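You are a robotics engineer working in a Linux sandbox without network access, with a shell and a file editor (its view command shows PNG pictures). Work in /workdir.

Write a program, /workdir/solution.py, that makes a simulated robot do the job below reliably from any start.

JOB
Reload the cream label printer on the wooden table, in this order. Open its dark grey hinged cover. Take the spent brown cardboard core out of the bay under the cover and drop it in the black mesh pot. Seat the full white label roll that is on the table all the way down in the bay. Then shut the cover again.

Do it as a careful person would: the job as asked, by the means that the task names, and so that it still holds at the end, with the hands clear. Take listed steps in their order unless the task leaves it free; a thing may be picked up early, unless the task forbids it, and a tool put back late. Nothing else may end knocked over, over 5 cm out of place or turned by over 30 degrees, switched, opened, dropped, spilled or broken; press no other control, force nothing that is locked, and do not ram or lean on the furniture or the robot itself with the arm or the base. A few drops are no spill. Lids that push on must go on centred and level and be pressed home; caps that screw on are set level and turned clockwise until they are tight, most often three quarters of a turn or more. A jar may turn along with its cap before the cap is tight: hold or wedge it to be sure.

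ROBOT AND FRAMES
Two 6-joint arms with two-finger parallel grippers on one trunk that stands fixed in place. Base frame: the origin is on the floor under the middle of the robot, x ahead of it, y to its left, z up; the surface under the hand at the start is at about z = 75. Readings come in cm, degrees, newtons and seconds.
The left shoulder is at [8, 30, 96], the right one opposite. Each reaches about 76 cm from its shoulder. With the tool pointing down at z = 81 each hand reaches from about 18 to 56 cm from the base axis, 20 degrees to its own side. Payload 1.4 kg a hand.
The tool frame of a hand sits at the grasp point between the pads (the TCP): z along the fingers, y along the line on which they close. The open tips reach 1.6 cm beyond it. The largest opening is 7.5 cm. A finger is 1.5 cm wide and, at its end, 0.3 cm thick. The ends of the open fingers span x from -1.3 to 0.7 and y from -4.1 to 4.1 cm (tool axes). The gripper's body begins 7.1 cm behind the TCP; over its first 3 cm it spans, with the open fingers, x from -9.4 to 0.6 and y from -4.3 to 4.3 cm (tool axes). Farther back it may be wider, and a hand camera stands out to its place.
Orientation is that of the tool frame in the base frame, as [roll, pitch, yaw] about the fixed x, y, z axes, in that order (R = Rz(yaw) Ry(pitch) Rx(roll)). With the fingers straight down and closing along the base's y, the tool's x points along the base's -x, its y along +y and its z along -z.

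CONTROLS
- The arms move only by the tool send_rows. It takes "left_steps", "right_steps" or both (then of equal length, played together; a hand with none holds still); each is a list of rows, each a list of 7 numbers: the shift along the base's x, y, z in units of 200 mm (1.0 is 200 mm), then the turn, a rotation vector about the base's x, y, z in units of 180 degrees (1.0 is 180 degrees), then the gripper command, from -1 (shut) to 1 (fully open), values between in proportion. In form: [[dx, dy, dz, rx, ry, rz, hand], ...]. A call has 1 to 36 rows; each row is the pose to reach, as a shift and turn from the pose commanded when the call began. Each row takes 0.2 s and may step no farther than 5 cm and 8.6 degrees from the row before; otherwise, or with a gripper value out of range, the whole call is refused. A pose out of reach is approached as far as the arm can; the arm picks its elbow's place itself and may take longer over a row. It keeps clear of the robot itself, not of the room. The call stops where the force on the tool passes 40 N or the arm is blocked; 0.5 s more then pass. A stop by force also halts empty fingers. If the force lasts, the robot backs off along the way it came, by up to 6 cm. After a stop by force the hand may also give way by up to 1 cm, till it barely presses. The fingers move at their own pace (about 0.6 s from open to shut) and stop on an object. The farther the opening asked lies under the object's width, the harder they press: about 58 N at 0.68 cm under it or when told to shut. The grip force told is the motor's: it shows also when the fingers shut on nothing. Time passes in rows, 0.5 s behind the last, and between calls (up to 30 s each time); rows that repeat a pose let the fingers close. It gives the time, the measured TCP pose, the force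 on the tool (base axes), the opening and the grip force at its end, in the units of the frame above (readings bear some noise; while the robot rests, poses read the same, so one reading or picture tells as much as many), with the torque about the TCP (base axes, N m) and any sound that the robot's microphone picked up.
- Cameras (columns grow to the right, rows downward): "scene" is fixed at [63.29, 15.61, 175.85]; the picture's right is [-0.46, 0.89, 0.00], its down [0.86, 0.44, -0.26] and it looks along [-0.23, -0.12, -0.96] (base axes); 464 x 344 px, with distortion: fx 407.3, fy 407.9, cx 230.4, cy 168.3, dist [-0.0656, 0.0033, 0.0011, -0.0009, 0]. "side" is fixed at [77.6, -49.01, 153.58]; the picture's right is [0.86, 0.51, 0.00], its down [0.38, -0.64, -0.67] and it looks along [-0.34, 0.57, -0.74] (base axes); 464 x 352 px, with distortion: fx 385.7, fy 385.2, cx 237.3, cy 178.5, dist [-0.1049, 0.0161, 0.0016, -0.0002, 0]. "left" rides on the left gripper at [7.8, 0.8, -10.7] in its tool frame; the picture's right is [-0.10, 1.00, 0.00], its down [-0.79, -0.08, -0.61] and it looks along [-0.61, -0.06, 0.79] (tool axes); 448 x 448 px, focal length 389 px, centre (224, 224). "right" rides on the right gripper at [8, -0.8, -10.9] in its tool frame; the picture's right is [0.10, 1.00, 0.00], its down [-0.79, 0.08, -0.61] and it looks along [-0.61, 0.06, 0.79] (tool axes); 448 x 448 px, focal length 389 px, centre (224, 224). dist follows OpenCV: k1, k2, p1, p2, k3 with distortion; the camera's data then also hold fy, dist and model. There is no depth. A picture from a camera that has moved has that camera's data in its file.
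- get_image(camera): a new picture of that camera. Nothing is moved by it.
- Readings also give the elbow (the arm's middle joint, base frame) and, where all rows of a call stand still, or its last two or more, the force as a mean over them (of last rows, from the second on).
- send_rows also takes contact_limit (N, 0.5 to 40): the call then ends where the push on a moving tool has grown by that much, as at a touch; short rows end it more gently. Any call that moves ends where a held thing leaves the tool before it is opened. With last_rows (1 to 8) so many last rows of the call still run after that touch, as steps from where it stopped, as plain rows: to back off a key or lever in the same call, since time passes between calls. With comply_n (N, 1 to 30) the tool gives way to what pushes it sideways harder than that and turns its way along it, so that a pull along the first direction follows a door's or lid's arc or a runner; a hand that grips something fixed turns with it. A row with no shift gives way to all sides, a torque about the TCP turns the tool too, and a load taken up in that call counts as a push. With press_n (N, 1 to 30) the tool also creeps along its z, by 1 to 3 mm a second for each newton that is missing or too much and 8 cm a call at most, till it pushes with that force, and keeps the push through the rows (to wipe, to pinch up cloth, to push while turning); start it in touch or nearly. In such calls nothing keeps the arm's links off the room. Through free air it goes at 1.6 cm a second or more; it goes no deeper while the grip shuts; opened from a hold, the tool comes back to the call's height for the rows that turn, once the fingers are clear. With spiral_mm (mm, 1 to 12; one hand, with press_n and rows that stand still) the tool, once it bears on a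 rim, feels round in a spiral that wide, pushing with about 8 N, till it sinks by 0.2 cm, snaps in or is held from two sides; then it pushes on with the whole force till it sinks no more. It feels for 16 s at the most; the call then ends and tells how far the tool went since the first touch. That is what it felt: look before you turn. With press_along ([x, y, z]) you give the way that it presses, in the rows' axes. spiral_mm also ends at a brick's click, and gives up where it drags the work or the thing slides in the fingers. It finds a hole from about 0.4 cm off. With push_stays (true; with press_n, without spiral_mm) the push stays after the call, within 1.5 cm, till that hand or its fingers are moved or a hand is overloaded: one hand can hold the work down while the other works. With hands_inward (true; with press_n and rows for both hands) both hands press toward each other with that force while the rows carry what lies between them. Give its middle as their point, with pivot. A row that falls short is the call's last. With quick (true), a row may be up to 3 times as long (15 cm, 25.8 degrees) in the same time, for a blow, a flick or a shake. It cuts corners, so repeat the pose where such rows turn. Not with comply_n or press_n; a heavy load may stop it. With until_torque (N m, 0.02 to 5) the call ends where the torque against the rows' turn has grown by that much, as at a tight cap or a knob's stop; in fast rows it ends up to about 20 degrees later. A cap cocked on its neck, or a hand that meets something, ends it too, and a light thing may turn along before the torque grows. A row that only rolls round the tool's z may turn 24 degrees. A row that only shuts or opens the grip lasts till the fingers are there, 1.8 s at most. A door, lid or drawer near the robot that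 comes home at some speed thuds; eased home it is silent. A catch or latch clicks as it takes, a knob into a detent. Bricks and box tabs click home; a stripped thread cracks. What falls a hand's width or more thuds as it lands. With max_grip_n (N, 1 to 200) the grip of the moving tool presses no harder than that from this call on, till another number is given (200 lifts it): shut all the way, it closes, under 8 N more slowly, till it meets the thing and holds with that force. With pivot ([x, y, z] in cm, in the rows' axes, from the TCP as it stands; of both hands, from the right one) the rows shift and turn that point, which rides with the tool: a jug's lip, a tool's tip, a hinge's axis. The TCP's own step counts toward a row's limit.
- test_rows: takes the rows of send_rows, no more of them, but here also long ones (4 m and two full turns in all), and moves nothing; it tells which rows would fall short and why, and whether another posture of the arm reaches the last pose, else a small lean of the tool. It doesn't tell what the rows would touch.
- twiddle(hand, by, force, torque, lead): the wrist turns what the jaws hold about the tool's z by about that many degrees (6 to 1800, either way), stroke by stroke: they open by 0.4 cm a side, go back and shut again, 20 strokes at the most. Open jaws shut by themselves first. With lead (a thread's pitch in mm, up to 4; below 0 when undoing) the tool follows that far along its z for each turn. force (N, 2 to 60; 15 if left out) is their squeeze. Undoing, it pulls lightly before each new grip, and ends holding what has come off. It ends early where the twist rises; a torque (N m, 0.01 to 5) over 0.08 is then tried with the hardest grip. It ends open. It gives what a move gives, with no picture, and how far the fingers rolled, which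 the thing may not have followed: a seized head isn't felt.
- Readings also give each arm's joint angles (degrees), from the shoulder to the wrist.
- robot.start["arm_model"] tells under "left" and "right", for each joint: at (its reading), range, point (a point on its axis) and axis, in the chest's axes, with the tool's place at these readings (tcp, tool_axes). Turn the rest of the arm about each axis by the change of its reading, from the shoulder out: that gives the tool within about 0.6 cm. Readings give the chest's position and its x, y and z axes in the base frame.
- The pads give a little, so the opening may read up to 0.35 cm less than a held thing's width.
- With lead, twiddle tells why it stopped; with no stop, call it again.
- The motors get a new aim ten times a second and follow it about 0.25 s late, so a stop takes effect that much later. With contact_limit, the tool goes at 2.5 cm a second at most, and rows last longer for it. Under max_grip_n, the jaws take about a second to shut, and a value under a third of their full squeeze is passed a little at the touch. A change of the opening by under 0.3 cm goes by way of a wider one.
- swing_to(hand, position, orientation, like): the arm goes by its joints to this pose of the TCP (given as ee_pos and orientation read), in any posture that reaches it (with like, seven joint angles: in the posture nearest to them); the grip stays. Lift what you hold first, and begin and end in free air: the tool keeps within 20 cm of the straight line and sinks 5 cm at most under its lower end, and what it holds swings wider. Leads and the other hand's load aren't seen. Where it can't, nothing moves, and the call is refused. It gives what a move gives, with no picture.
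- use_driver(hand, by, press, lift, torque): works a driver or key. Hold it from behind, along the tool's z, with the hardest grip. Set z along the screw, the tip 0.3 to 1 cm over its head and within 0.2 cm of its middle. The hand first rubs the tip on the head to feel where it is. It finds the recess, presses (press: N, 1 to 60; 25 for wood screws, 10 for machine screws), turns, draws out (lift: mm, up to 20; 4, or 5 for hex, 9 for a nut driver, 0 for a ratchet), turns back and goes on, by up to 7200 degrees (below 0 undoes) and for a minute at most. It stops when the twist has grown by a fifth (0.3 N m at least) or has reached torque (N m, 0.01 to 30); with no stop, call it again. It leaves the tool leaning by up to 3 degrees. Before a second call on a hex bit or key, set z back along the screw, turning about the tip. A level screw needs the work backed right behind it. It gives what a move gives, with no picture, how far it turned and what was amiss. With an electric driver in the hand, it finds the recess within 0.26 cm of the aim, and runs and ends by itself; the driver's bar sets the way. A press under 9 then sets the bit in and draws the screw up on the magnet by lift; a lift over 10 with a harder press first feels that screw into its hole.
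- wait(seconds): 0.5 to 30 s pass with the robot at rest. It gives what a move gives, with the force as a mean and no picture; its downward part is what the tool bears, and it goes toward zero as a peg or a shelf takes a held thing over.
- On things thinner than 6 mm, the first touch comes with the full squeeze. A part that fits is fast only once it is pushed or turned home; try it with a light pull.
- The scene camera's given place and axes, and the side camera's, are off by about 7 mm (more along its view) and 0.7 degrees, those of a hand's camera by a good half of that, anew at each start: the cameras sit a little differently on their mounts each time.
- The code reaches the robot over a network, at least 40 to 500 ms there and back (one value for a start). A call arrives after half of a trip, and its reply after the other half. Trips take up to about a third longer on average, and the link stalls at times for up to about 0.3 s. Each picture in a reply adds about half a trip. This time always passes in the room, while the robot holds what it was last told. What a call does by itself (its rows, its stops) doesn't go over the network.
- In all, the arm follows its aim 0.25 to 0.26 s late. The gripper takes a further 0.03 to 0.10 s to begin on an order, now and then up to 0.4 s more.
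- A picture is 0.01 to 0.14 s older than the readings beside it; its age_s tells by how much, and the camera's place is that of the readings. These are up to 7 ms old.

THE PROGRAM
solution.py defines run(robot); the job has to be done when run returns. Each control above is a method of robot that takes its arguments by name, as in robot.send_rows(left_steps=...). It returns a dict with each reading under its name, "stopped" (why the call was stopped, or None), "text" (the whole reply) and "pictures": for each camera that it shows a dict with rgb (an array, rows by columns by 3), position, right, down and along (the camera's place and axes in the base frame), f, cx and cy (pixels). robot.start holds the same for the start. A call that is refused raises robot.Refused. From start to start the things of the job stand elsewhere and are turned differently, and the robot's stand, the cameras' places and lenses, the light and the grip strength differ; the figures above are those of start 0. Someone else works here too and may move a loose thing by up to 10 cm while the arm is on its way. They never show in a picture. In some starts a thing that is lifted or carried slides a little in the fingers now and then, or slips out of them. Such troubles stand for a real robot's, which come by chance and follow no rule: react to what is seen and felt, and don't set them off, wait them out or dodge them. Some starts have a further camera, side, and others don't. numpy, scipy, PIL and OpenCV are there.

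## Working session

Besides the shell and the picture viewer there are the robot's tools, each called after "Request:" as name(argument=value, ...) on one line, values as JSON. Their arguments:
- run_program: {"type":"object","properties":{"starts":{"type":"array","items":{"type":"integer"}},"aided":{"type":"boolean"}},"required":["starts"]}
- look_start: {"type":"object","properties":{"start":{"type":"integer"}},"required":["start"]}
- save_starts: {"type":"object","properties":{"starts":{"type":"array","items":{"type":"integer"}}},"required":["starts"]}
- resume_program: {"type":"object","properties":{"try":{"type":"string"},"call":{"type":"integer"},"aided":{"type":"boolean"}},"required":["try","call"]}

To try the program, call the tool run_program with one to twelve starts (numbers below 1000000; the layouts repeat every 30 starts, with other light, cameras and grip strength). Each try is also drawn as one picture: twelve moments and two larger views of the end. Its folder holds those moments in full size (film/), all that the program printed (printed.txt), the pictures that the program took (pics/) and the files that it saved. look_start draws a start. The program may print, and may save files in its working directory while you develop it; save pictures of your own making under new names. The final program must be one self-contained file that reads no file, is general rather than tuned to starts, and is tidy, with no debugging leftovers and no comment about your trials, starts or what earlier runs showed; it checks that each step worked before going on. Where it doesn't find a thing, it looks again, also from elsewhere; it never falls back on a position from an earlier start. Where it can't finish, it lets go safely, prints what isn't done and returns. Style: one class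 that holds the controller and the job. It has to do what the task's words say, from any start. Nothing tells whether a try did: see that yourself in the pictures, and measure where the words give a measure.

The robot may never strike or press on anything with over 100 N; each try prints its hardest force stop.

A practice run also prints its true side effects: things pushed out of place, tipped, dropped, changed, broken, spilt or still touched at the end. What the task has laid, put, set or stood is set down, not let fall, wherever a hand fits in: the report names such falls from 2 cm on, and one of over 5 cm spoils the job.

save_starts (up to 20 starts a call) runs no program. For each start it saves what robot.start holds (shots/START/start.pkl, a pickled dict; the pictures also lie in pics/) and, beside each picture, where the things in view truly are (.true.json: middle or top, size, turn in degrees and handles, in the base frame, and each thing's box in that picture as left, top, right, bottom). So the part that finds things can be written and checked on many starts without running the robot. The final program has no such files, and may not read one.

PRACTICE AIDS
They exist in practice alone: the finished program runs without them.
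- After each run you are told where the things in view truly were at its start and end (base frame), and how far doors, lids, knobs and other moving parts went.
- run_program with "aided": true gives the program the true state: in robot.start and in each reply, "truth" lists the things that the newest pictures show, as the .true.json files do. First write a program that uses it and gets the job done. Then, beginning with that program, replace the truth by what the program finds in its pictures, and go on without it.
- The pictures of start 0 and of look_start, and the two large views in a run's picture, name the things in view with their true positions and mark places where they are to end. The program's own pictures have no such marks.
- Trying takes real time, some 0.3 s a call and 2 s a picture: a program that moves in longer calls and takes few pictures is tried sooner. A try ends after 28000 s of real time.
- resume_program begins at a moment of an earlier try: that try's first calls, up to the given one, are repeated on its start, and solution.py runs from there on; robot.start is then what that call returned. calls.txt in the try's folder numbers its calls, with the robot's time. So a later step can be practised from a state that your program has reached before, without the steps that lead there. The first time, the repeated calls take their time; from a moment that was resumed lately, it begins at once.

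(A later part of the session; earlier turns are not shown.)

```bash
cd /workdir/dev; cat dbg.py mkfault.py lib.py ov.py summ2.py; ls /workdir/runs | tail -8; grep -v '^GAP' /workdir/runs/021_start126/log.txt | cut -c1-200 | head -150
```

```text
# ======== development logging (not part of the final program)
import pickle, sys, time, traceback
np.set_printoptions(precision=2, suppress=True, linewidth=200)
_LOG = open('log.txt', 'w'); _S = {'n': 0, 'fit': None, 'truth': {}, 'call': 0}
def _log(*a): print(*a, file=_LOG, flush=True)
def _draw(view, solids, label):
    im = (np.clip(255 * (view.rgb / 255.) ** .7, 0, 255) * (.6 + .4 * view.mask[..., None])).astype(np.uint8)[..., ::-1].copy()
    e = find_edges(view, solids)
    if len(e.owner):
        px = project(view, place(solids, e.owner, e.local)); sup = edge_support(view, solids)[1]
        for p, s in zip(px, sup): cv2.circle(im, tuple((p * 8).astype(int).tolist()), 8, (0, int(255 * s), int(255 * (1 - s))), -1, cv2.LINE_AA, 3)
    if im.shape[0] == im.shape[1]: im = im[::-1, ::-1].copy()
    cv2.putText(im, label, (3, 14), 0, .45, (0, 255, 255), 1)
    return im
_fit = fit
def fit(scene, prior, spread):
    x, seen = _fit(scene, prior, spread)
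    _S['n'] += 1; who = sys._getframe(1).f_code.co_name
    if who == 'measure': who = sys._getframe(2).f_code.co_name
    if who == 'look_inside': who = sys._getframe(3).f_code.co_name
    v, so = scene(x); _o, _s = edge_support(v, so)
    _log(f'  fit{_S["n"]:03d} {who} seen {seen:.2f} n {len(_s)} cov {_s[_o < 2].sum() / max(np.sum(_o < 2), 25):.2f} x', x, 'dx', x - np.array(prior))
    cv2.imwrite(f'f{_S["n"]:03d}_{who}.jpg', _draw(v, so, f'{_S["n"]} {who} {seen:.2f}'))
    return x, seen
class _Spy:
    def __init__(s, robot): s.r = robot; s.Refused = robot.Refused; s.start = robot.start
    def __getattr__(s, name):
        f = getattr(s.r, name)
        def g(**kw):
            rep = f(**kw); _S['call'] += 1
            for t in rep.get('truth') or []:
                k = t['name']
                if k in ('label printer lid', 'label roll', 'spent label core', 'pen pot', 'label printer'):
                    v = t['now'] if 'now' in t else (tuple(t['centre']), t.get('tilt'))
                    if _S['truth'].get(k) != v: _log('      TRUTH', k, v); _S['truth'][k] = v
            if name == 'send_rows':
                h = 'left' if 'left_steps' in kw else 'right'
                extra = [l for l in rep['text'].split('\n') if not l.startswith(('left', 'right', 'time', 'chest')) and 'so far' not in l]
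                st = [fr.name for fr in traceback.extract_stack()[:-1] if fr.name not in ('play', 'move', 'run', 'g', 'attempt', '_play2', '_settle2', '_find2', '_lot2')][-2:]
                _log(f'c{_S["call"]} t{rep["time"]} {h[0]} {"/".join(st)} n{len(kw[h + "_steps"])}', rep[h + '_ee_pos'], rep[h + '_orientation'], 'F', rep[h + '_ft_force'], 'o', rep[h + '_opening'], rep[h + '_grip_force'], 'q4', rep[h + '_joint angles'][3], 'lag', _S['job'].lag[h], *extra)
                if rep['stopped'] or (extra and st[-1] != 'shut_cover'): print(f'c{_S["call"]}', st, rep['stopped'], extra)
            elif name == 'get_image':
                j = _S['job']; _log(f'c{_S["call"]} image {kw["camera"]}')
                pickle.dump(dict(pic=rep['pictures'][kw['camera']], state={k: v for k, v in j.__dict__.items() if k not in ('robot', 'reading', 'links', 'clutter')}, reading={k: v for k, v in j.reading.items() if k not in ('pictures', 'truth')}, truth=rep.get('truth')), open(f's{_S["call"]:03d}_{kw["camera"]}.pkl', 'wb'))
            return rep
        return g
class RuntimeError(RuntimeError):
    def __init__(self, *a): super().__init__(*a); _log('TROUBLE', *a); print(f'c{_S["call"]} trouble:', *a)
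_free = Reloader.is_free
def _is_free(self, hand, way):
    r = _free(self, hand, way)
    if self.printer is not None:
        start, (points, room) = self.pose(hand), hand_hull(self.reading[hand + '_opening'], self.camera[hand][0])
        hull = np.array([pad + points @ axes.T for pad, axes in [start] + interpolate(start, way, 1.0)])
        D = np.array([distances(solid, hull) for solid in self.solids() + self.clutter]) - room
        gaps = D.min((0, 2))
        if gaps.min() < 0.5: _log(f'  GAP {r} {sys._getframe(2).f_code.co_name} start {gaps[0]:.2f} min {gaps.min():.2f} end {gaps[-1]:.2f} solid,pose,point', np.unravel_index(D.argmin(), D.shape))
    return r
Reloader.is_free = _is_free
_settle = Reloader.settle
def _settle2(self, hand, pad, axes, within, *a, **k):
    r = _settle(self, hand, pad, axes, within, *a, **k)
    _log(f'  LEFT {sys._getframe(1).f_code.co_name} {within} {r:.2f}')
    return r
Reloader.settle = _settle2
def run(robot):
    job = _S['job'] = Reloader(_Spy(robot))
    job.run()
    _log('cover', job.cover, 'camera', {h: (c[0], c[2]) for h, c in job.camera.items()}, 'clutter', [(c.centre, c.half) for c in job.clutter])
import pickle,sys
plan={}
for a in sys.argv[1:]:
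    s,f=a.split('=')
    st=pickle.load(open(f'/workdir/shots/{s}/start.pkl','rb'))
    plan[tuple(round(float(x),1) for x in st['pictures']['scene']['position'])]=f.split('+')
open('fault.py','w').write('''

# ======== development fault injection (not part of the final program)
_PLAN = %r
_F = []
def _pop(prefix):
    for f in _F:
        if f.startswith(prefix):
            _F.remove(f); _log('FAULT', f); print('FAULT', f, 'at call', _S['call']); return [float(v) for v in f.split(':')[1].split(',')] if ':' in f else [0]
def _stack(): return [fr.name for fr in traceback.extract_stack()]
_find = Reloader.find
def _find2(self, hand, name):
    _find(self, hand, name)
    d = _pop('moved_' + name)
    if d: self.things[name] = self.things[name][0], self.things[name][1] + (*d, 0)
Reloader.find = _find2
_lot = Reloader.look_on_table
def _lot2(self, hand, view, name, spread):
    r = _lot(self, hand, view, name, spread)
    d = r and _pop('late_' + name)
    if d: self.things[name] = self.things[name][0], self.things[name][1] + (*d, 0)
    return r
Reloader.look_on_table = _lot2
def _wrap(step):
    f = getattr(Reloader, step)
    def g(self, hand):
        d = _pop('printer_' + step)
        if d: self.printer = turn([0, 0, d[2]]) @ self.printer[0], self.printer[1] + (*d[:2], 0)
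        return f(self, hand)
    setattr(Reloader, step, g)
for _s in ('open_cover', 'remove_core', 'load_roll', 'shut_cover'): _wrap(_s)
_play = Reloader.play
def _play2(self, hand, poses, **o):
    if hand in self.held and len(poses) > 3:
        st = _stack()
        for where in ('lift', 'drop_core', 'seat_roll'):
            key = f'slip_{self.held[hand][0]}_{where}'
            hit = [f for f in _F if f.startswith(key)]
            if where in st and hit:
                v = [float(x) for x in hit[0].split(':')[1].split(',')]
                if len(v) > 1 and v[1] > 0:
                    _F[_F.index(hit[0])] = f'{key}:' + ','.join(map(str, [v[0], v[1] - 1] + v[2:])); break
                _pop(key); k = max(1, int(len(poses) * v[0])); held = self.held.pop(hand)
                _play(self, hand, poses[:k], **o)
                at = poses[k - 1]
                if len(v) > 2:
                    at = at[0], at[1] @ turn([0, v[2], 0]); _play(self, hand, interpolate(poses[k - 1], [at], 2), **o)
                self.opening[hand] = min(7.5, 2 * RADIUS[held[0]] + 1.8); _play(self, hand, [at] * 6)
                _play(self, hand, interpolate(at, [poses[k - 1]], 2))
                self.opening[hand] = 0; self.held[hand] = held
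                return _play(self, hand, poses[k - 1:] + poses[-1:] * 3, **o)
    return _play(self, hand, poses, **o)
Reloader.play = _play2
_run = run
def run(robot):
    _F.extend(_PLAN.get(tuple(round(float(x), 1) for x in robot.start['pictures']['scene']['position']), []))
    if _pop('noside'): del robot.start['pictures']['side']
    _run(robot)
''' % plan)
import pickle,glob,json,os,sys,time
for _f in sorted(glob.glob('/workdir/dev/p[12345]_*.py')): exec(compile(open(_f).read(),_f,'exec'))
np.set_printoptions(precision=2,suppress=True,linewidth=190)
import __main__
def load(f): return pickle.load(open(f,"rb"))
def rpy(o): return Rotation.from_euler('xyz',o,degrees=True).as_matrix()
def draw(view,solids,sc=1.5,label='',flip=True):
    im=np.clip(255*(view.rgb/255.)**.7,0,255)*(.6+.4*view.mask[...,None])
    im=cv2.resize(im.astype(np.uint8)[...,::-1],None,fx=sc,fy=sc,interpolation=cv2.INTER_CUBIC)
    if solids:
        e=find_edges(view,solids);px=project(view,place(solids,e.owner,e.local));sup=edge_support(view,solids)[1]
        for p,s in zip(px,sup): cv2.circle(im,tuple(((p+.5)*sc*8-4).astype(int).tolist()),8,(0,int(255*s),int(255*(1-s))),-1,cv2.LINE_AA,3)
    if flip and im.shape[0]==im.shape[1]: im=im[::-1,::-1].copy()
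    cv2.putText(im,label,(3,14),0,.45,(0,255,255),1)
    return im
def sheet(ims,cols,f='/workdir/dev/m.png'):
    H=max(i.shape[0] for i in ims);W=max(i.shape[1] for i in ims)
    ims=[cv2.copyMakeBorder(i,0,H-i.shape[0],0,W-i.shape[1],0) for i in ims]
    while len(ims)%cols: ims.append(0*ims[0])
    cv2.imwrite(f,np.vstack([np.hstack(ims[i:i+cols]) for i in range(0,len(ims),cols)]))
def restore(f):
    d=load(f); j=Reloader.__new__(Reloader); j.__dict__.update(d['state']); j.reading=d['reading']; j.clutter=[]
    if 'gains' not in d['state']:
        first={}
        for c in ('scene','side','left','right'):
            g=sorted(glob.glob(os.path.dirname(f)+f'/pics/000_{c}.png'))
            if g: first[c]=white_balance({'rgb':cv2.imread(g[0])[...,::-1].copy()})
        j.gains=first
    j.picture=lambda cam: d['pic']; cam=f.split('_')[-1][:-4]
    return j,cam,d
def calls(run,who):
    out=[];cur=None
    for l in open(run+'/log.txt'):
        w=l.split()
        if len(w)==3 and w[1]=='image': cur=f'{run}/s{int(w[0][1:]):03d}_{w[2]}.pkl'
        if l.startswith('  fit') and w[1]==who: out.append((cur,float(w[3])))
    return out
import sys,cv2,glob,numpy as np
cols=int(sys.argv[1]);ims=[]
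for a in sys.argv[2:]:
    d,ns=a.split(':')
    for n in ns.split(','):
        f=glob.glob(f'/workdir/runs/{d}/f{int(n):03d}_*.jpg')[0]
        im=cv2.imread(f);c=np.zeros((448,448,3),np.uint8);im=im[:448,:448];c[:im.shape[0],:im.shape[1]]=im
        cv2.putText(c,d,(3,440),0,.45,(0,255,255),1);ims.append(cv2.resize(c,(380,380),interpolation=cv2.INTER_AREA))
while len(ims)%cols: ims.append(0*ims[0])
cv2.imwrite('/workdir/dev/m.png',np.vstack([np.hstack(ims[i:i+cols]) for i in range(0,len(ims),cols)]))
import sys,re,glob
for d in sys.argv[1:]:
    L=open(d+'/log.txt').read().split('\n')
    low=[];ev=[];last={};pend=[];maxF=(0,'')
    for l in L:
        m=re.match(r'\s+fit(\d+) (\w+) seen ([\d.]+)',l)
        if m and m[2] not in('find_standing',) and float(m[3])<.7: low.append(f'{int(m[1])}{m[2][8:12]}:{m[3]}')
        m=re.match(r'\s+TRUTH (.*?) (\(\(.*|-?[\d.]+)$',l)
        if m: pend.append((m[1],m[2]))
        m=re.match(r'c(\d+) t[\d.]+ (\w) (\S+) .* F \[(.*?)\] o (\S+)',l)
        if m:
            F=sum(float(v)**2 for v in m[4].split(','))**.5
            if F>maxF[0]: maxF=(round(F,1),m[1],m[3])
            for k,v in pend:
                if k in last and (k in('pen pot','label printer') or (k=='label printer lid' and not re.search('cover',m[3])) or (k=='label printer lid' and 'travel' in m[3]) or (k=='label roll' and re.search('take_roll|travel|let_go',m[3])) or (k=='spent label core' and re.search('take_core|let_go|travel',m[3]))):
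                    ev.append(f'c{m[1]} {m[3]} {k.split()[-1]} {last[k]}->{v}'.replace('((','(').replace(', ',','))
                last[k]=v
            pend=[]
            if m[3]=='take/grip': ev.append(f'o{m[5]}') if not ev or ev[-1]!=f'o{m[5]}' else 0
        if l.startswith('TROUBLE'): ev.append(l)
    print(d,'maxF',maxF,'low',*low); print('    '+'\n    '.join(ev))
020_start123
020_start126
020_start133
020_start134
021_start122
021_start123
021_start126
021_start129
c1 t3.7 l park/travel n12 [23.58, 46.75, 100.52] [179.5, 19.8, -137.3] F [0.3, 0.1, -0.1] o 7.51 0.1 q4 111.5 lag [0. 0. 0.]
c2 image left
c3 t7.1 r park/travel n12 [23.72, -46.96, 100.5] [-179.9, 19.5, 136.8] F [2.2, -2.4, 1.7] o 7.51 0.1 q4 110.9 lag [0. 0. 0.]
c4 image scene
c5 image side
  fit001 find_printer seen 1.00 n 192 cov 1.00 x [53.77  2.99 75.47 -0.57] dx [-0.03  0.19  0.47 -0.57]
  fit002 find_printer seen 0.99 n 253 cov 1.00 x [53.35  3.17 75.56 -0.18] dx [ 0.05 -0.13  0.56 -0.18]
c6 t10.1 l park/travel n4 [23.58, 46.72, 100.49] [179.8, 19.7, -137.2] F [-0.1, -1.4, -0.5] o 7.51 0.1 q4 111.6 lag [0. 0. 0.]
c7 t14.7 l sight_printer/travel n20 [41.31, 3.13, 98.12] [-179.3, 25.2, -179.5] F [-3.4, 3.8, -2.5] o 7.51 0.0 q4 70.5 lag [0. 0. 0.]
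c8 image left
  fit003 look_at_printer seen 0.94 n 295 cov 0.92 x [ 0.61  0.87 -0.57  3.1  -0.02  3.26  0.19] dx [ 0.61  0.87 -0.57  3.1  -0.02  3.26  0.19]
c9 t16.6 l lift_cover/set_opening n2 [41.29, 3.14, 98.12] [-179.4, 25.2, -179.9] F [-3.5, 2.5, -1.1] o 6.59 0.0 q4 70.5 lag [0. 0. 0.]
c10 t18.3 l sight_printer/travel n5 [46.98, 2.15, 91.7] [-176.7, 20.8, 177.8] F [-6.6, 2.5, -0.7] o 6.59 0.0 q4 60.5 lag [0. 0. 0.]
c11 image left
  fit004 look_at_printer seen 0.97 n 206 cov 0.98 x [ 0.36  0.69 -0.45  3.05  0.64  3.09  0.02] dx [-0.25 -0.19  0.12 -0.05  0.66 -0.17 -0.17]
c12 t20.2 l lift_cover/settle n3 [47.29, 2.23, 90.09] [-176.6, 21.1, 178.0] F [-0.3, -0.8, 1.4] o 6.59 0.0 q4 63.7 lag [0. 0. 0.]
c13 t21.2 l lift_cover/settle n2 [47.17, 2.35, 89.42] [-176.7, 20.8, 177.9] F [0.1, -1.5, 1.4] o 6.59 0.0 q4 65.1 lag [-0.01  0.14 -0.43]
  LEFT lift_cover 0.25 0.14
c14 image left
  fit005 look_at_printer seen 0.94 n 197 cov 0.97 x [ 0.36  0.69 -0.44  3.23  0.65  3.26 -0.04] dx [ 0.   -0.    0.01  0.18  0.01  0.17 -0.07]
c15 t23.1 l lift_cover/settle n3 [47.1, 2.4, 88.56] [-176.9, 20.8, 177.5] F [4.4, -4.6, 3.4] o 6.59 0.0 q4 67.0 lag [-0.01  0.14 -0.43]
c16 t24.1 l lift_cover/settle n2 [47.1, 2.42, 88.56] [-176.9, 20.8, 177.5] F [2.0, -2.3, 2.6] o 6.59 0.1 q4 67.0 lag [ 0.1   0.16 -0.29]
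c17 t25.2 l lift_cover/settle n2 [47.21, 2.39, 88.7] [-176.8, 21.0, 177.5] F [-5.1, 2.3, -1.2] o 6.59 0.1 q4 66.8 lag [ 0.22  0.17 -0.15]
  LEFT lift_cover 0.15 0.09
c18 t27.8 l lift_cover/grip n3 [47.33, 2.46, 88.72] [-176.4, 21.0, 177.5] F [-1.8, 0.2, 0.2] o 4.4 11.1 q4 66.7 lag [ 0.22  0.17 -0.15]
c19 t29.0 l lift_cover/grip n3 [47.33, 2.46, 88.72] [-176.4, 21.0, 177.5] F [-1.6, 1.1, 0.2] o 4.4 11.5 q4 66.7 lag [ 0.22  0.17 -0.15]
c20 t33.3 l open_cover/lift_cover n18 [49.92, 2.62, 95.21] [-177.7, 27.1, 177.3] F [-1.5, 0.2, -3.4] o 4.4 11.1 q4 52.1 lag [0.  0.  0.8]
c21 t34.5 l lift_cover/set_opening n2 [50.52, 2.37, 95.77] [-176.8, 28.9, 177.9] F [0.6, -0.6, -2.5] o 6.59 0.0 q4 52.0 lag [0.  0.  0.8]
  GAP True lift_cover start -0.07 min -0.07 end 0.88 solid,pose,point (np.int64(0), np.int64(0), np.int64(12))
c22 t35.7 l lift_cover/travel n3 [50.2, 2.51, 97.23] [-176.8, 30.8, 178.0] F [5.3, -3.1, 2.3] o 6.59 0.1 q4 53.9 lag [0. 0. 0.]
c23 t37.4 l sight_printer/travel n5 [42.29, 2.44, 99.17] [-176.8, 25.8, 177.9] F [4.3, -4.2, 1.5] o 6.59 0.0 q4 67.2 lag [0. 0. 0.]
c24 image left
  fit006 look_at_printer seen 0.89 n 314 cov 0.79 x [ 0.68  0.91 -0.48  3.05  1.16  3.38 32.5 ] dx [ 0.32  0.23 -0.04 -0.18  0.51  0.13 -3.5 ]
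c25 t39.5 l push_cover_open/set_opening n2 [42.18, 2.52, 99.13] [-176.9, 25.5, 177.9] F [2.2, -2.1, 0.7] o 0.22 0.1 q4 67.2 lag [0. 0. 0.]
c26 t41.5 l push_cover_open/travel n7 [44.05, 1.97, 92.25] [-174.0, 53.7, -179.0] F [-1.9, 0.9, 1.2] o 0.22 0.0 q4 111.8 lag [0. 0. 0.]
c27 t42.5 l push_cover_open/settle n2 [44.05, 1.97, 92.25] [-174.0, 53.7, -179.0] F [-2.3, 1.3, 1.2] o 0.22 0.1 q4 111.8 lag [0. 0. 0.]
c28 t43.6 l push_cover_open/settle n2 [44.15, 2.17, 91.96] [-174.1, 53.8, -179.0] F [0.8, -1.0, 1.4] o 0.22 0.0 q4 112.3 lag [-0.01  0.18 -0.38]
  LEFT push_cover_open 0.4 0.28
c29 t49.2 l open_cover/push_cover_open n25 [59.05, 2.28, 97.68] [-174.1, 58.7, -178.7] F [-5.6, 2.8, -1.9] o 0.22 0.0 q4 74.2 lag [-0.01  0.18 -0.38]
c30 t50.4 l push_cover_open/settle n3 [59.66, 2.26, 97.83] [-173.8, 58.9, -178.4] F [-7.6, 3.3, -1.1] o 0.22 0.1 q4 72.3 lag [-0.01  0.18 -0.38]
c31 t51.5 l push_cover_open/settle n2 [60.02, 2.08, 98.19] [-173.3, 59.3, -177.9] F [-6.3, 3.8, -2.2] o 0.22 0.1 q4 70.8 lag [ 0.24  0.09 -0.28]
  LEFT push_cover_open 0.25 0.23
  GAP True push_cover_open start -0.64 min -0.64 end 3.63 solid,pose,point (np.int64(0), np.int64(0), np.int64(13))
c32 t52.7 l push_cover_open/travel n3 [55.58, 2.19, 96.81] [-175.4, 56.8, 179.9] F [4.3, -2.8, 0.8] o 0.22 0.0 q4 83.1 lag [0. 0. 0.]
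c33 t54.3 l push_cover_open/set_opening n2 [55.58, 2.19, 96.81] [-175.5, 56.8, 179.8] F [4.3, -1.7, 0.5] o 7.51 0.0 q4 83.1 lag [0. 0. 0.]
c34 t56.4 l sight_printer/travel n7 [44.94, 8.19, 96.35] [-177.5, 32.6, 153.0] F [2.7, -2.3, 1.2] o 7.51 0.0 q4 90.4 lag [0. 0. 0.]
c35 image left
  fit007 look_at_printer seen 0.94 n 409 cov 0.99 x [  0.24   0.73  -0.61   2.32   2.12   3.24 102.98] dx [-0.44 -0.19 -0.13 -0.73  0.96 -0.14 -0.02]
c36 t61.0 l park/travel n16 [23.41, 46.01, 101.03] [-177.0, 20.1, -139.0] F [-0.8, -1.4, -3.3] o 7.51 0.0 q4 111.4 lag [0. 0. 0.]
c37 image scene
  fit008 search_table seen 0.99 n 59 cov 0.99 x [ 43.67 -16.58   0.    -0.1 ] dx [ 0.07 -0.18  0.   -0.1 ]
  fit009 search_table seen 0.97 n 59 cov 0.97 x [ 43.44 -16.59   0.    -0.28] dx [ 2.24  0.61  0.   -0.28]
c38 t66.9 r sight_printer/travel n22 [48.38, -1.42, 93.4] [-179.5, 26.6, -140.7] F [-5.5, -4.5, -2.8] o 7.51 0.2 q4 61.6 lag [0. 0. 0.]
c39 image right
  fit010 look_at_printer seen 0.92 n 334 cov 0.99 x [  0.31  -0.59  -0.25   1.06   2.23  -0.41 104.17] dx [ 0.31 -0.59 -0.25  1.06  2.23 -0.41  1.19]
  fit011 look_in_bay seen 1.00 n 73 cov 1.00 x [-0.15 -0.18  0.13 -0.51  0.76  0.  ] dx [-0.15 -0.18  0.13 -0.51  0.76  0.  ]
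c40 t70.2 r take/set_opening n2 [48.36, -1.41, 93.41] [-179.5, 26.5, -140.7] F [-7.0, -4.2, -1.5] o 4.81 0.0 q4 61.5 lag [0. 0. 0.]
c41 t71.5 r take/travel n3 [49.1, 0.02, 90.95] [-177.9, 31.9, -139.0] F [5.5, 3.4, 1.1] o 4.81 0.0 q4 71.8 lag [0. 0. 0.]
c42 image right
  fit012 look_at_printer seen 0.96 n 292 cov 0.99 x [  0.26  -0.69  -0.42   1.02   2.35  -0.06 104.17] dx [-0.05 -0.1  -0.17 -0.04  0.13  0.36 -0.  ]
  fit013 look seen 1.00 n 63 cov 1.00 x [-0.04 -0.02  0.01  0.02  0.21  0.  ] dx [-0.04 -0.02  0.01  0.02  0.21  0.  ]
c43 t74.6 r take/settle n7 [50.52, 1.31, 88.9] [-177.4, 33.0, -138.6] F [-3.7, -2.9, 0.1] o 4.81 0.1 q4 69.3 lag [0. 0. 0.]
c44 t75.6 r take/settle n2 [50.75, 1.57, 88.79] [-177.4, 33.2, -138.5] F [-5.5, -3.3, -1.8] o 4.81 0.1 q4 68.3 lag [ 0.17  0.21 -0.19]
  LEFT take 0.3 0.16
c45 image right
  fit014 look_at_printer seen 0.97 n 235 cov 0.99 x [  0.31  -0.72  -0.33   0.91   2.42  -0.12 104.3 ] dx [ 0.05 -0.03  0.09 -0.11  0.06 -0.07  0.12]
  fit015 look seen 1.00 n 62 cov 1.00 x [-0.03  0.    0.02 -0.13  0.03  0.  ] dx [-0.03  0.    0.02 -0.13  0.03  0.  ]
c46 t78.4 r take/settle n6 [51.96, 2.62, 86.44] [-177.4, 33.1, -138.5] F [-6.2, -5.0, 0.8] o 4.81 0.0 q4 64.4 lag [ 0.17  0.21 -0.19]
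c47 t79.4 r take/settle n2 [52.13, 2.75, 86.52] [-177.3, 33.7, -138.4] F [1.6, 1.6, 2.2] o 4.81 0.0 q4 64.5 lag [ 0.08  0.19 -0.36]
c48 t80.4 r take/settle n2 [51.75, 2.51, 85.7] [-177.4, 33.0, -138.5] F [3.2, 0.9, 1.5] o 4.81 0.1 q4 66.1 lag [-0.13  0.08 -0.59]
c49 t81.4 r take/settle n2 [51.71, 2.52, 85.74] [-177.4, 32.9, -138.5] F [0.6, 0.0, 0.1] o 4.81 0.0 q4 66.0 lag [-0.07  0.14 -0.24]
c50 t82.4 r take/settle n2 [51.77, 2.52, 85.9] [-177.4, 32.9, -138.5] F [-3.1, -3.0, -1.5] o 4.81 0.0 q4 65.6 lag [0.01 0.2  0.07]
  LEFT take 0.25 0.31
c51 image right
  fit016 look_at_printer seen 0.88 n 167 cov 1.00 x [  0.31  -0.78  -0.41   0.79   2.39   0.12 104.35] dx [ 0.   -0.05 -0.08 -0.11 -0.03  0.24  0.05]
  fit017 look seen 1.00 n 54 cov 1.00 x [ 0.08  0.06 -0.07 -0.33 -0.02  0.  ] dx [ 0.08  0.06 -0.07 -0.33 -0.02  0.  ]
c52 t84.9 r take/settle n5 [52.83, 3.59, 85.02] [-177.6, 33.7, -138.9] F [-5.7, -4.5, 0.1] o 4.81 0.0 q4 60.7 lag [0.06 0.25 0.28]
c53 t86.0 r take/settle n2 [52.9, 3.6, 84.73] [-177.6, 33.6, -139.0] F [-2.4, -1.7, 1.1] o 4.81 0.1 q4 60.7 lag [ 0.04  0.17 -0.2 ]
c54 t87.0 r take/settle n2 [52.94, 3.59, 84.49] [-177.6, 33.8, -139.0] F [0.6, 0.2, 1.6] o 4.81 0.1 q4 61.4 lag [-0.03  0.07 -0.47]
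  LEFT take 0.25 0.24
c55 image right
  fit018 look_at_printer seen 0.83 n 125 cov 0.91 x [  0.29  -0.78  -0.42   0.8    2.37   0.12 104.38] dx [-0.01 -0.01 -0.01  0.01 -0.02  0.    0.03]
  fit019 look seen 0.96 n 51 cov 0.96 x [ 0.06  0.12 -0.06  0.45 -0.13 -0.  ] dx [ 0.06  0.12 -0.06  0.45 -0.13 -0.  ]
c56 t89.7 r take/grip n3 [52.89, 3.59, 84.33] [-177.5, 33.8, -138.9] F [-0.3, -0.8, 1.5] o 2.83 23.9 q4 61.7 lag [-0.03  0.07 -0.47]
c57 t91.0 r take/grip n3 [52.89, 3.59, 84.33] [-177.5, 33.8, -138.9] F [0.9, 0.1, 2.3] o 2.83 24.0 q4 61.7 lag [-0.03  0.07 -0.47]
  GAP True lift start 0.08 min 0.08 end 5.72 solid,pose,point (np.int64(4), np.int64(0), np.int64(19))
c58 t95.0 r lift/travel n17 [52.86, 3.34, 95.28] [-177.2, 38.7, -138.7] F [5.8, 3.7, 1.1] o 2.83 24.5 q4 53.5 lag [0.  0.  0.8]
c59 image right
  fit020 look_at_load seen 0.97 n 65 cov 0.97 x [-0.15  0.02 -0.15 -0.1  -0.97  0.07] dx [-0.15  0.02 -0.15 -0.1  -0.97  0.07]
FAULT slip_core_drop_core:0.7
c60 t98.8 r drop_core/travel n14 [45.13, -10.06, 95.76] [-177.9, 36.6, -145.8] F [5.1, 1.7, 0.9] o 2.83 24.2 q4 99.2 lag [0.  0.  0.8]
c61 t100.8 r drop_core/travel n6 [45.12, -10.05, 95.75] [-177.9, 36.6, -145.8] F [2.6, -0.3, 0.6] o 4.75 0.0 q4 99.2 lag [0.  0.  0.8] heard: thud
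c62 t101.7 r drop_core/travel n1 [45.12, -10.05, 95.75] [-177.9, 36.6, -145.8] F [1.3, 1.0, -0.9] o 4.75 0.2 q4 99.2 lag [0.  0.  0.8]
c63 t106.1 r drop_core/travel n11 [36.82, -12.86, 96.01] [-178.5, 34.4, -159.3] F [1.8, 0.7, 0.3] o 0.0 44.7 q4 115.9 lag [0.  0.  0.8]
TROUBLE the core has slipped out of the fingers
c65 t109.5 r back_off/travel n6 [34.26, -13.88, 99.63] [-178.3, 33.7, -159.2] F [-0.2, -0.2, -3.1] o 0.0 44.5 q4 112.6 lag [0. 0. 0.]
c66 t111.0 r back_off/set_opening n2 [34.27, -13.88, 99.68] [-178.3, 33.7, -159.2] F [1.2, 0.1, -2.5] o 7.51 0.0 q4 112.5 lag [0. 0. 0.]
c67 t114.2 r park/travel n13 [23.36, -45.77, 101.01] [179.1, 22.3, 136.5] F [0.2, -2.3, 0.6] o 7.51 0.1 q4 113.6 lag [0. 0. 0.]
c68 image scene
c69 image side
  fit021 find_printer seen 1.00 n 239 cov 1.00 x [53.65  3.16 74.47 -0.56] dx [ 0.35  0.36 -0.53 -0.56]
  fit022 find_printer seen 0.98 n 294 cov 0.99 x [53.29  3.22 74.77 -0.21] dx [-0.51  0.42 -0.23 -0.21]
c70 t121.2 r sight_printer/travel n22 [47.96, -0.38, 93.86] [-177.4, 27.8, -139.9] F [-6.4, -5.0, -3.0] o 7.51 0.0 q4 62.5 lag [0. 0. 0.]
c71 image right
  fit023 look_at_printer seen 0.98 n 348 cov 1.00 x [  0.22  -0.5   -0.25   0.85   2.48  -0.33 104.2 ] dx [-0.07  0.28  0.17  0.05  0.11 -0.45 -0.18]
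  fit024 look_in_bay seen 0.19 n 75 cov 0.19 x [-0.4  -0.83 -0.08  3.52 -2.22 -0.  ] dx [-0.4  -0.83 -0.08  3.52 -2.22 -0.  ]
  fit025 look_in_bay seen 0.40 n 64 cov 0.40 x [-1.71 -0.41  0.04 16.06 -4.52 -0.  ] dx [-1.71 -0.41  0.04 16.06 -4.52 -0.  ]
  fit026 look_in_bay seen 0.20 n 73 cov 0.20 x [-0.61  0.44 -0.03  2.17  0.07 -0.  ] dx [-0.61  0.44 -0.03  2.17  0.07 -0.  ]
  fit027 look_in_bay seen 0.14 n 69 cov 0.14 x [ 0.11 -0.18 -0.01  3.54  3.02 -0.  ] dx [ 0.11 -0.18 -0.01  3.54  3.02 -0.  ]
  fit028 look_in_bay seen 0.17 n 67 cov 0.17 x [-0.21 -0.38 -0.04  0.03 -1.8   0.  ] dx [-0.21 -0.38 -0.04  0.03 -1.8   0.  ]
  fit029 look_in_bay seen 0.29 n 67 cov 0.29 x [-0.55 -2.24 -0.21  3.89 -6.26  0.  ] dx [-0.55 -2.24 -0.21  3.89 -6.26  0.  ]
  fit030 look_in_bay seen 0.38 n 88 cov 0.38 x [ -0.56  -0.74   0.18   5.29 -20.57  -0.  ] dx [ -0.56  -0.74   0.18   5.29 -20.57  -0.  ]
c72 t125.4 r sight_printer/travel n6 [46.83, 2.51, 95.68] [-179.0, 31.6, -169.3] F [-6.5, -6.6, -3.0] o 7.51 0.1 q4 55.0 lag [0. 0. 0.]
c73 image right
  fit031 look_at_printer seen 0.99 n 293 cov 0.96 x [  0.28  -0.37  -0.39   0.94   2.61   0.01 104.91] dx [ 0.05  0.13 -0.14  0.08  0.13  0.34  0.71]
  fit032 look_in_bay seen 0.28 n 43 cov 0.28 x [ -2.83   0.96  -0.12   3.48 -12.01  -0.  ] dx [ -2.83   0.96  -0.12   3.48 -12.01  -0.  ]
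  fit033 look_in_bay seen 0.23 n 70 cov 0.23 x [-1.    1.47 -0.06 -0.43 -4.06 -0.  ] dx [-1.    1.47 -0.06 -0.43 -4.06 -0.  ]
  fit034 look_in_bay seen 0.10 n 66 cov 0.10 x [-0.03 -0.59 -0.01  0.62  0.05 -0.  ] dx [-0.03 -0.59 -0.01  0.62  0.05 -0.  ]
  fit035 look_in_bay seen 0.14 n 61 cov 0.14 x [-0.68  1.39 -0.    1.38  0.78 -0.  ] dx [-0.68  1.39 -0.    1.38  0.78 -0.  ]
  fit036 look_in_bay seen 0.31 n 43 cov 0.31 x [-2.82 -0.11 -0.23  6.13 -9.67  0.  ] dx [-2.82 -0.11 -0.23  6.13 -9.67  0.  ]
  fit037 look_in_bay seen 0.24 n 87 cov 0.24 x [ 0.31  0.1   0.05 -0.93 -1.76  0.  ] dx [ 0.31  0.1   0.05 -0.93 -1.76  0.  ]
  fit038 look_in_bay seen 0.18 n 88 cov 0.18 x [ 0.02  0.08  0.01 -1.93  0.82 -0.  ] dx [ 0.02  0.08  0.01 -1.93  0.82 -0.  ]
c74 t130.7 r look_in_pot/travel n12 [41.94, -16.61, 90.48] [-177.7, 10.2, -160.2] F [4.0, 2.3, 1.6] o 7.51 0.1 q4 88.5 lag [0. 0. 0.]
c75 image right
  fit039 look_on_table seen 0.94 n 130 cov 0.94 x [ 0.13 -0.42 -0.    0.31  1.07 -0.9 ] dx [ 0.13 -0.42 -0.    0.31  1.07 -0.9 ]
c76 t132.7 r look_in_pot/travel n5 [41.76, -16.35, 90.54] [-178.6, 10.2, 174.7] F [-4.1, -0.5, -0.5] o 7.51 0.2 q4 87.7 lag [0. 0. 0.]
c77 image right
  fit040 look_on_table seen 0.96 n 137 cov 0.96 x [ 0.02 -0.07 -0.    0.11  0.12 -0.3 ] dx [ 0.02 -0.07 -0.    0.11  0.12 -0.3 ]
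c78 t136.9 r park/travel n16 [23.47, -46.25, 100.67] [-179.2, 22.0, 137.1] F [1.6, -0.7, 0.1] o 7.51 0.0 q4 113.6 lag [0. 0. 0.]
c79 image scene
  fit041 search_table seen 1.00 n 59 cov 1.00 x [ 43.61 -16.56   0.    -0.12] dx [ 0.01 -0.16  0.   -0.12]
  fit042 search_table seen 0.98 n 59 cov 0.98 x [ 43.37 -16.57   0.    -0.3 ] dx [ 2.17  0.63  0.   -0.3 ]
c80 image scene
  fit043 search_table seen 0.72 n 31 cov 0.72 x [54.19 -7.53  0.   -0.03] dx [ 0.19  0.07  0.   -0.03]
  fit044 search_table seen 1.00 n 36 cov 1.00 x [51.49 -8.92  5.63 -0.04] dx [ 0.29 -0.12  5.63 -0.04]
  fit045 search_table seen 1.00 n 35 cov 1.00 x [ 51.55  -8.94 -10.19  -0.01] dx [ -0.05   0.26 -10.19  -0.01]
  fit046 search_table seen 0.62 n 33 cov 0.62 x [44.15 25.62  0.05  0.01] dx [-0.25  0.02  0.05  0.01]
  fit047 search_table seen 0.41 n 29 cov 0.41 x [41.09 24.82  3.87  0.21] dx [-0.51 -0.78  3.87  0.21]
  fit048 search_table seen 0.45 n 28 cov 0.45 x [44.3  30.05  2.9   0.03] dx [-0.1   0.05  2.9   0.03]
  fit049 search_table seen 0.44 n 28 cov 0.44 x [41.25 24.31 -0.3   0.22] dx [-0.35 -0.89 -0.3   0.22]
  fit050 search_table seen 0.45 n 28 cov 0.45 x [43.6  30.44  0.48  0.02] dx [0.   0.04 0.48 0.02]
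c81 t144.0 r take/set_opening n2 [23.47, -46.26, 100.67] [-179.2, 22.0, 137.0] F [1.1, 0.9, 0.6] o 4.81 0.1 q4 113.6 lag [0. 0. 0.]
c82 t149.7 r take/travel n25 [52.39, -11.74, 85.58] [161.5, 14.9, -159.6] F [0.5, -0.3, 0.8] o 4.81 0.0 q4 54.7 lag [0. 0. 0.]
c83 image right
  fit051 look_on_table seen 1.00 n 50 cov 1.00 x [-0.25 -0.39  3.3  -0.38 -0.07 -0.25] dx [-0.25 -0.39  3.3  -0.38 -0.07 -0.25]
c84 t152.1 r take/settle n7 [52.72, -10.27, 82.84] [161.6, 15.6, -159.1] F [0.6, -0.6, 1.7] o 4.81 0.0 q4 56.4 lag [0. 0. 0.]
c85 t153.1 r take/settle n2 [52.28, -10.23, 81.84] [161.6, 15.1, -159.1] F [0.7, -0.3, -0.2] o 4.81 0.1 q4 58.6 lag [-0.26  0.05 -0.61]
  LEFT take 0.3 0.16
c86 image right
  fit052 look_on_table seen 1.00 n 31 cov 1.00 x [-0.06  0.08  0.08  0.07 -0.01 -0.05] dx [-0.06  0.08  0.08  0.07 -0.01 -0.05]
```

```bash
cd /workdir/dev; grep -v '^GAP' /workdir/runs/021_start126/log.txt | cut -c1-170 | sed -n '151,400p' | grep -v 'look_in_bay\|search_table\|find_printer\|park/\|image\|sight_printer\|look_at_printer' | head -90; ls /workdir/runs/021_start126 | grep -v '^f[0-9]\|^s[0-9]'
```

```text
c87 t155.2 r take/settle n6 [52.32, -9.13, 79.2] [161.5, 14.6, -159.0] F [-2.2, -1.7, 0.8] o 4.81 0.1 q4 58.2 lag [-0.26  0.05 -0.61]
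c88 t156.3 r take/settle n2 [52.53, -8.98, 79.23] [161.5, 14.8, -159.0] F [-8.1, -2.2, 1.1] o 4.81 0.0 q4 57.4 lag [-0.1   0.16 -0.49]
  LEFT take 0.25 0.14
  fit053 look_on_table seen 0.00 n 0 cov 0.00 x [0. 0. 0. 0. 0. 0.] dx [0. 0. 0. 0. 0. 0.]
TROUBLE the core is no longer where it was
  GAP True back_off start -1.49 min -1.49 end 2.85 solid,pose,point (np.int64(16), np.int64(0), np.int64(29))
c90 t158.5 r back_off/travel n7 [52.15, -11.09, 83.03] [161.9, 14.3, -159.2] F [6.2, 2.1, -0.3] o 4.81 0.0 q4 57.5 lag [0. 0. 0.]
c91 t160.1 r back_off/set_opening n2 [52.11, -11.01, 83.01] [161.9, 14.2, -159.2] F [-0.9, 0.2, -0.3] o 7.51 0.0 q4 57.5 lag [0. 0. 0.]
c99 t180.7 r look_in_pot/travel n12 [41.94, -16.77, 90.31] [-178.1, 10.2, -160.1] F [3.6, 2.2, -0.2] o 7.51 0.0 q4 88.8 lag [0. 0. 0.]
  fit072 look_on_table seen 0.94 n 131 cov 0.94 x [ 0.09 -0.4   0.    0.31  1.08 -0.85] dx [ 0.09 -0.4   0.    0.31  1.08 -0.85]
c101 t182.8 r look_in_pot/travel n5 [41.75, -16.35, 90.45] [-178.5, 10.0, 175.0] F [-4.6, -1.9, -0.8] o 7.51 0.0 q4 87.7 lag [0. 0. 0.]
  fit073 look_on_table seen 0.95 n 139 cov 0.95 x [ 0.08 -0.06 -0.    0.1   0.08 -0.36] dx [ 0.08 -0.06 -0.    0.1   0.08 -0.36]
c106 t194.0 r take/set_opening n2 [23.47, -46.53, 100.57] [-179.2, 22.3, 137.2] F [0.4, 0.0, -0.1] o 4.81 0.0 q4 113.8 lag [0. 0. 0.]
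c107 t199.4 r take/travel n24 [50.9, -8.78, 86.16] [-177.3, 15.7, -153.6] F [-6.6, -4.0, -0.4] o 4.81 0.1 q4 59.1 lag [0. 0. 0.]
  fit085 look_on_table seen 1.00 n 62 cov 1.00 x [-0.19 -0.05  2.74 -0.58 -0.03 -0.04] dx [-0.19 -0.05  2.74 -0.58 -0.03 -0.04]
c109 t201.7 r take/settle n6 [51.48, -8.38, 83.02] [-177.3, 15.2, -153.5] F [-4.8, -2.2, 0.6] o 4.81 0.1 q4 59.0 lag [0. 0. 0.]
c110 t202.7 r take/settle n2 [51.53, -8.35, 82.93] [-177.3, 15.0, -153.5] F [-8.2, -3.6, 0.3] o 4.78 0.1 q4 58.4 lag [ 0.14  0.13 -0.36]
c111 t203.7 r take/settle n2 [51.54, -8.36, 82.91] [-177.3, 14.8, -153.5] F [-7.8, -5.1, 1.5] o 4.78 0.1 q4 57.7 lag [ 0.24  0.24 -0.67]
c112 t204.7 r take/settle n2 [51.56, -8.34, 82.9] [-177.2, 14.5, -153.5] F [-8.0, -4.1, 3.3] o 4.78 0.1 q4 57.0 lag [ 0.34  0.36 -0.95]
c113 t205.8 r take/settle n2 [51.58, -8.38, 82.89] [-177.2, 14.5, -153.6] F [-8.3, -5.4, 3.8] o 4.78 0.1 q4 56.7 lag [ 0.43  0.46 -1.23]
  LEFT take 0.3 0.44
  fit086 look_on_table seen 0.99 n 76 cov 0.98 x [ 0.17  0.19  0.16  0.2   0.15 -0.38] dx [ 0.17  0.19  0.16  0.2   0.15 -0.38]
c115 t208.0 r take/settle n6 [52.79, -8.71, 81.94] [-176.6, 14.3, -153.7] F [-11.0, -8.9, 10.7] o 4.75 0.1 q4 51.9 lag [ 0.5  0.6 -1.5]
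c116 t209.4 r take/settle n3 [52.92, -8.76, 81.87] [-176.0, 13.7, -154.1] F [-0.6, -5.6, 11.7] o 4.75 0.1 q4 49.5 lag [ 0.3   1.32 -1.8 ]
c117 t210.4 r take/settle n2 [52.93, -8.75, 81.83] [-176.0, 13.8, -154.3] F [0.4, -4.9, 12.8] o 4.75 0.0 q4 49.8 lag [ 0.01  1.5  -1.8 ]
c118 t211.4 r take/settle n2 [52.91, -8.69, 81.76] [-176.0, 14.5, -154.7] F [2.2, -5.2, 11.9] o 4.75 0.1 q4 51.6 lag [-0.29  1.5  -1.8 ]
c119 t212.4 r take/settle n2 [52.9, -8.67, 81.74] [-176.0, 14.8, -154.9] F [1.1, -4.6, 12.5] o 4.75 0.0 q4 52.6 lag [-0.58  1.5  -1.8 ]
  LEFT take 0.25 2.40
  fit087 look_on_table seen 0.89 n 65 cov 0.88 x [-0.09  0.28  0.33  0.1   0.09 -0.39] dx [-0.09  0.28  0.33  0.1   0.09 -0.39]
c121 t214.4 r take/settle n5 [53.06, -8.68, 81.49] [-175.5, 15.7, -155.0] F [-2.3, -9.1, 18.6] o 4.72 0.0 q4 54.3 lag [-0.87  1.5  -1.8 ]
c122 t215.5 r take/settle n2 [53.08, -8.66, 81.47] [-175.5, 15.9, -155.0] F [-1.7, -8.7, 18.9] o 4.72 0.2 q4 54.8 lag [-0.98  1.5  -1.8 ]
c123 t216.5 r take/settle n2 [53.1, -8.65, 81.45] [-175.4, 16.2, -155.0] F [-1.3, -9.6, 17.9] o 4.72 0.1 q4 55.5 lag [-1.11  1.5  -1.8 ]
c124 t217.5 r take/settle n2 [53.11, -8.64, 81.39] [-175.4, 16.6, -155.2] F [-1.9, -9.2, 18.3] o 4.72 0.0 q4 56.4 lag [-1.26  1.5  -1.8 ]
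c125 t218.7 r take/settle n2 [53.13, -8.63, 81.36] [-175.4, 16.9, -155.2] F [-1.8, -9.8, 18.9] o 4.72 0.0 q4 57.1 lag [-1.42  1.5  -1.8 ]
  LEFT take 0.25 4.28
  fit088 look_on_table seen 0.89 n 57 cov 0.89 x [-0.15  0.03 -0.08  0.05 -0.01 -0.05] dx [-0.15  0.03 -0.08  0.05 -0.01 -0.05]
TROUBLE the fingers do not get round the core
  GAP True back_off start -1.05 min -1.05 end 1.30 solid,pose,point (np.int64(4), np.int64(0), np.int64(9))
c127 t222.4 r back_off/travel n13 [51.47, -9.21, 85.03] [-175.3, 15.5, -155.2] F [0.3, 0.8, -2.7] o 4.81 0.0 q4 58.6 lag [0. 0. 0.]
c128 t223.6 r back_off/set_opening n2 [51.47, -9.18, 85.16] [-175.3, 15.6, -155.1] F [1.1, 0.0, -1.7] o 7.51 0.0 q4 58.5 lag [0. 0. 0.]
  GAP True park start 0.04 min 0.04 end 30.75 solid,pose,point (np.int64(4), np.int64(0), np.int64(3))
c136 t244.5 r look_in_pot/travel n12 [41.96, -16.67, 90.47] [-178.0, 9.9, -160.1] F [2.6, 0.5, 0.6] o 7.51 0.1 q4 88.1 lag [0. 0. 0.]
  fit107 look_on_table seen 0.92 n 131 cov 0.92 x [ 0.09 -0.35  0.    0.34  0.99 -0.8 ] dx [ 0.09 -0.35  0.    0.34  0.99 -0.8 ]
c138 t246.6 r look_in_pot/travel n5 [41.63, -16.25, 90.52] [-178.4, 9.9, 174.8] F [-4.3, -0.9, -1.1] o 7.51 0.0 q4 87.6 lag [0. 0. 0.]
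  fit108 look_on_table seen 0.96 n 143 cov 0.96 x [ 0.05 -0.05 -0.    0.1   0.22 -0.28] dx [ 0.05 -0.05 -0.    0.1   0.22 -0.28]
c143 t258.6 r take/set_opening n2 [23.42, -46.49, 100.48] [-179.1, 22.4, 137.1] F [0.9, -1.3, 1.6] o 4.81 0.0 q4 114.2 lag [0. 0. 0.]
c144 t264.3 r take/travel n25 [52.1, -11.77, 85.55] [161.7, 14.6, -159.5] F [-5.5, -1.5, -0.4] o 4.81 0.0 q4 55.6 lag [0. 0. 0.]
  fit120 look_on_table seen 1.00 n 49 cov 1.00 x [-0.31 -0.32  3.23 -0.35 -0.11 -0.21] dx [-0.31 -0.32  3.23 -0.35 -0.11 -0.21]
c146 t266.7 r take/settle n7 [52.43, -10.28, 82.5] [161.7, 15.1, -159.0] F [-13.0, -4.2, 0.9] o 4.81 0.2 q4 57.2 lag [0. 0. 0.]
c147 t267.7 r take/settle n2 [52.46, -10.18, 82.24] [161.7, 15.1, -159.0] F [-2.2, -1.5, 1.3] o 4.81 0.1 q4 57.1 lag [-0.06  0.09 -0.39]
c148 t268.7 r take/settle n2 [52.48, -10.15, 82.08] [161.7, 15.2, -159.0] F [1.4, -0.1, 1.4] o 4.81 0.0 q4 57.3 lag [-0.14  0.1  -0.6 ]
  LEFT take 0.3 0.20
  fit121 look_on_table seen 1.00 n 37 cov 1.00 x [-0.05  0.06  0.05  0.02 -0.01 -0.04] dx [-0.05  0.06  0.05  0.02 -0.01 -0.04]
c150 t270.9 r take/settle n6 [52.39, -8.97, 79.39] [161.4, 14.7, -159.0] F [-4.3, -2.4, 0.4] o 4.81 0.0 q4 57.5 lag [-0.14  0.1  -0.6 ]
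  LEFT take 0.25 0.16
  fit122 look_on_table seen 0.00 n 0 cov 0.00 x [0. 0. 0. 0. 0. 0.] dx [0. 0. 0. 0. 0. 0.]
TROUBLE the core is no longer where it was
  GAP True back_off start -1.32 min -1.32 end 3.04 solid,pose,point (np.int64(16), np.int64(0), np.int64(29))
c152 t273.2 r back_off/travel n7 [51.82, -10.99, 82.99] [161.7, 13.7, -159.0] F [-3.9, 0.6, -2.1] o 4.81 0.0 q4 57.6 lag [0. 0. 0.]
c153 t274.4 r back_off/set_opening n2 [51.89, -11.03, 83.16] [161.7, 14.0, -159.1] F [7.1, 1.8, -0.7] o 7.51 0.1 q4 57.8 lag [0. 0. 0.]
c161 t295.6 r look_in_pot/travel n12 [41.81, -16.73, 90.39] [-177.9, 10.0, -160.4] F [1.1, 1.7, -0.4] o 7.51 0.0 q4 88.8 lag [0. 0. 0.]
  fit141 look_on_table seen 0.94 n 132 cov 0.94 x [ 0.18 -0.44 -0.    0.32  0.94 -0.77] dx [ 0.18 -0.44 -0.    0.32  0.94 -0.77]
c163 t297.7 r look_in_pot/travel n5 [41.75, -16.35, 90.46] [-178.7, 10.3, 174.5] F [-2.9, -1.7, -0.2] o 7.51 0.1 q4 88.1 lag [0. 0. 0.]
  fit142 look_on_table seen 0.95 n 139 cov 0.95 x [ 0.05 -0.05  0.    0.08  0.16 -0.31] dx [ 0.05 -0.05  0.    0.08  0.16 -0.31]
c168 t309.2 r take/set_opening n2 [23.53, -46.44, 100.53] [-179.2, 22.0, 137.0] F [0.8, -1.0, 0.2] o 4.81 0.0 q4 113.8 lag [0. 0. 0.]
c169 t314.9 r take/travel n25 [52.28, -11.64, 85.61] [161.6, 14.8, -159.6] F [-4.3, -1.0, -0.1] o 4.81 0.0 q4 54.9 lag [0. 0. 0.]
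  fit154 look_on_table seen 1.00 n 50 cov 1.00 x [-0.29 -0.42  3.35 -0.38 -0.06 -0.22] dx [-0.29 -0.42  3.35 -0.38 -0.06 -0.22]
c171 t317.2 r take/settle n7 [52.53, -10.31, 82.79] [161.6, 15.7, -159.1] F [1.0, -0.1, 1.2] o 4.81 0.1 q4 57.7 lag [0. 0. 0.]
c172 t318.3 r take/settle n2 [52.35, -10.24, 82.0] [161.6, 15.3, -159.1] F [-11.6, -4.1, -0.5] o 4.81 0.1 q4 58.7 lag [-0.13  0.06 -0.58]
  LEFT take 0.3 0.04
  fit155 look_on_table seen 1.00 n 33 cov 1.00 x [-0.07  0.07  0.1   0.04 -0.01 -0.05] dx [-0.07  0.07  0.1   0.04 -0.01 -0.05]
c174 t320.5 r take/settle n6 [52.32, -9.07, 79.29] [161.6, 14.6, -159.0] F [-6.0, -2.3, 0.7] o 4.81 0.1 q4 58.2 lag [-0.13  0.06 -0.58]
  LEFT take 0.25 0.25
  fit156 look_on_table seen 0.00 n 0 cov 0.00 x [0. 0. 0. 0. 0. 0.] dx [0. 0. 0. 0. 0. 0.]
TROUBLE the core is no longer where it was
  GAP True back_off start -1.39 min -1.39 end 3.09 solid,pose,point (np.int64(16), np.int64(0), np.int64(29))
c176 t322.7 r back_off/travel n7 [51.79, -11.03, 83.08] [161.9, 13.9, -159.1] F [5.4, 1.7, -0.8] o 4.81 0.0 q4 58.3 lag [0. 0. 0.]
c177 t323.9 r back_off/set_opening n2 [51.7, -11.06, 83.09] [161.9, 13.8, -159.1] F [6.9, 1.0, -0.8] o 7.51 0.0 q4 58.6 lag [0. 0. 0.]
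c185 t344.6 r look_in_pot/travel n12 [41.77, -16.58, 90.3] [-178.1, 9.8, -160.3] F [2.3, 1.7, -0.4] o 7.51 0.0 q4 88.6 lag [0. 0. 0.]
  fit175 look_on_table seen 0.94 n 131 cov 0.94 x [ 0.17 -0.42 -0.    0.39  0.89 -0.73] dx [ 0.17 -0.42 -0.    0.39  0.89 -0.73]
c187 t346.7 r look_in_pot/travel n5 [41.6, -16.28, 90.3] [-178.9, 10.0, 174.4] F [-4.5, -0.9, -0.5] o 7.51 0.0 q4 88.4 lag [0. 0. 0.]
  fit176 look_on_table seen 0.93 n 146 cov 0.93 x [ 0.03 -0.06 -0.    0.09  0.25 -0.23] dx [ 0.03 -0.06 -0.    0.09  0.25 -0.23]
calls.txt
film
film.png
log.txt
pics
printed.txt
solution.py
```

```bash
cd /workdir/dev; python3 ov.py 4 021_start126:44,51,52,53,85,86,87,88
```

```text
(no output)
```

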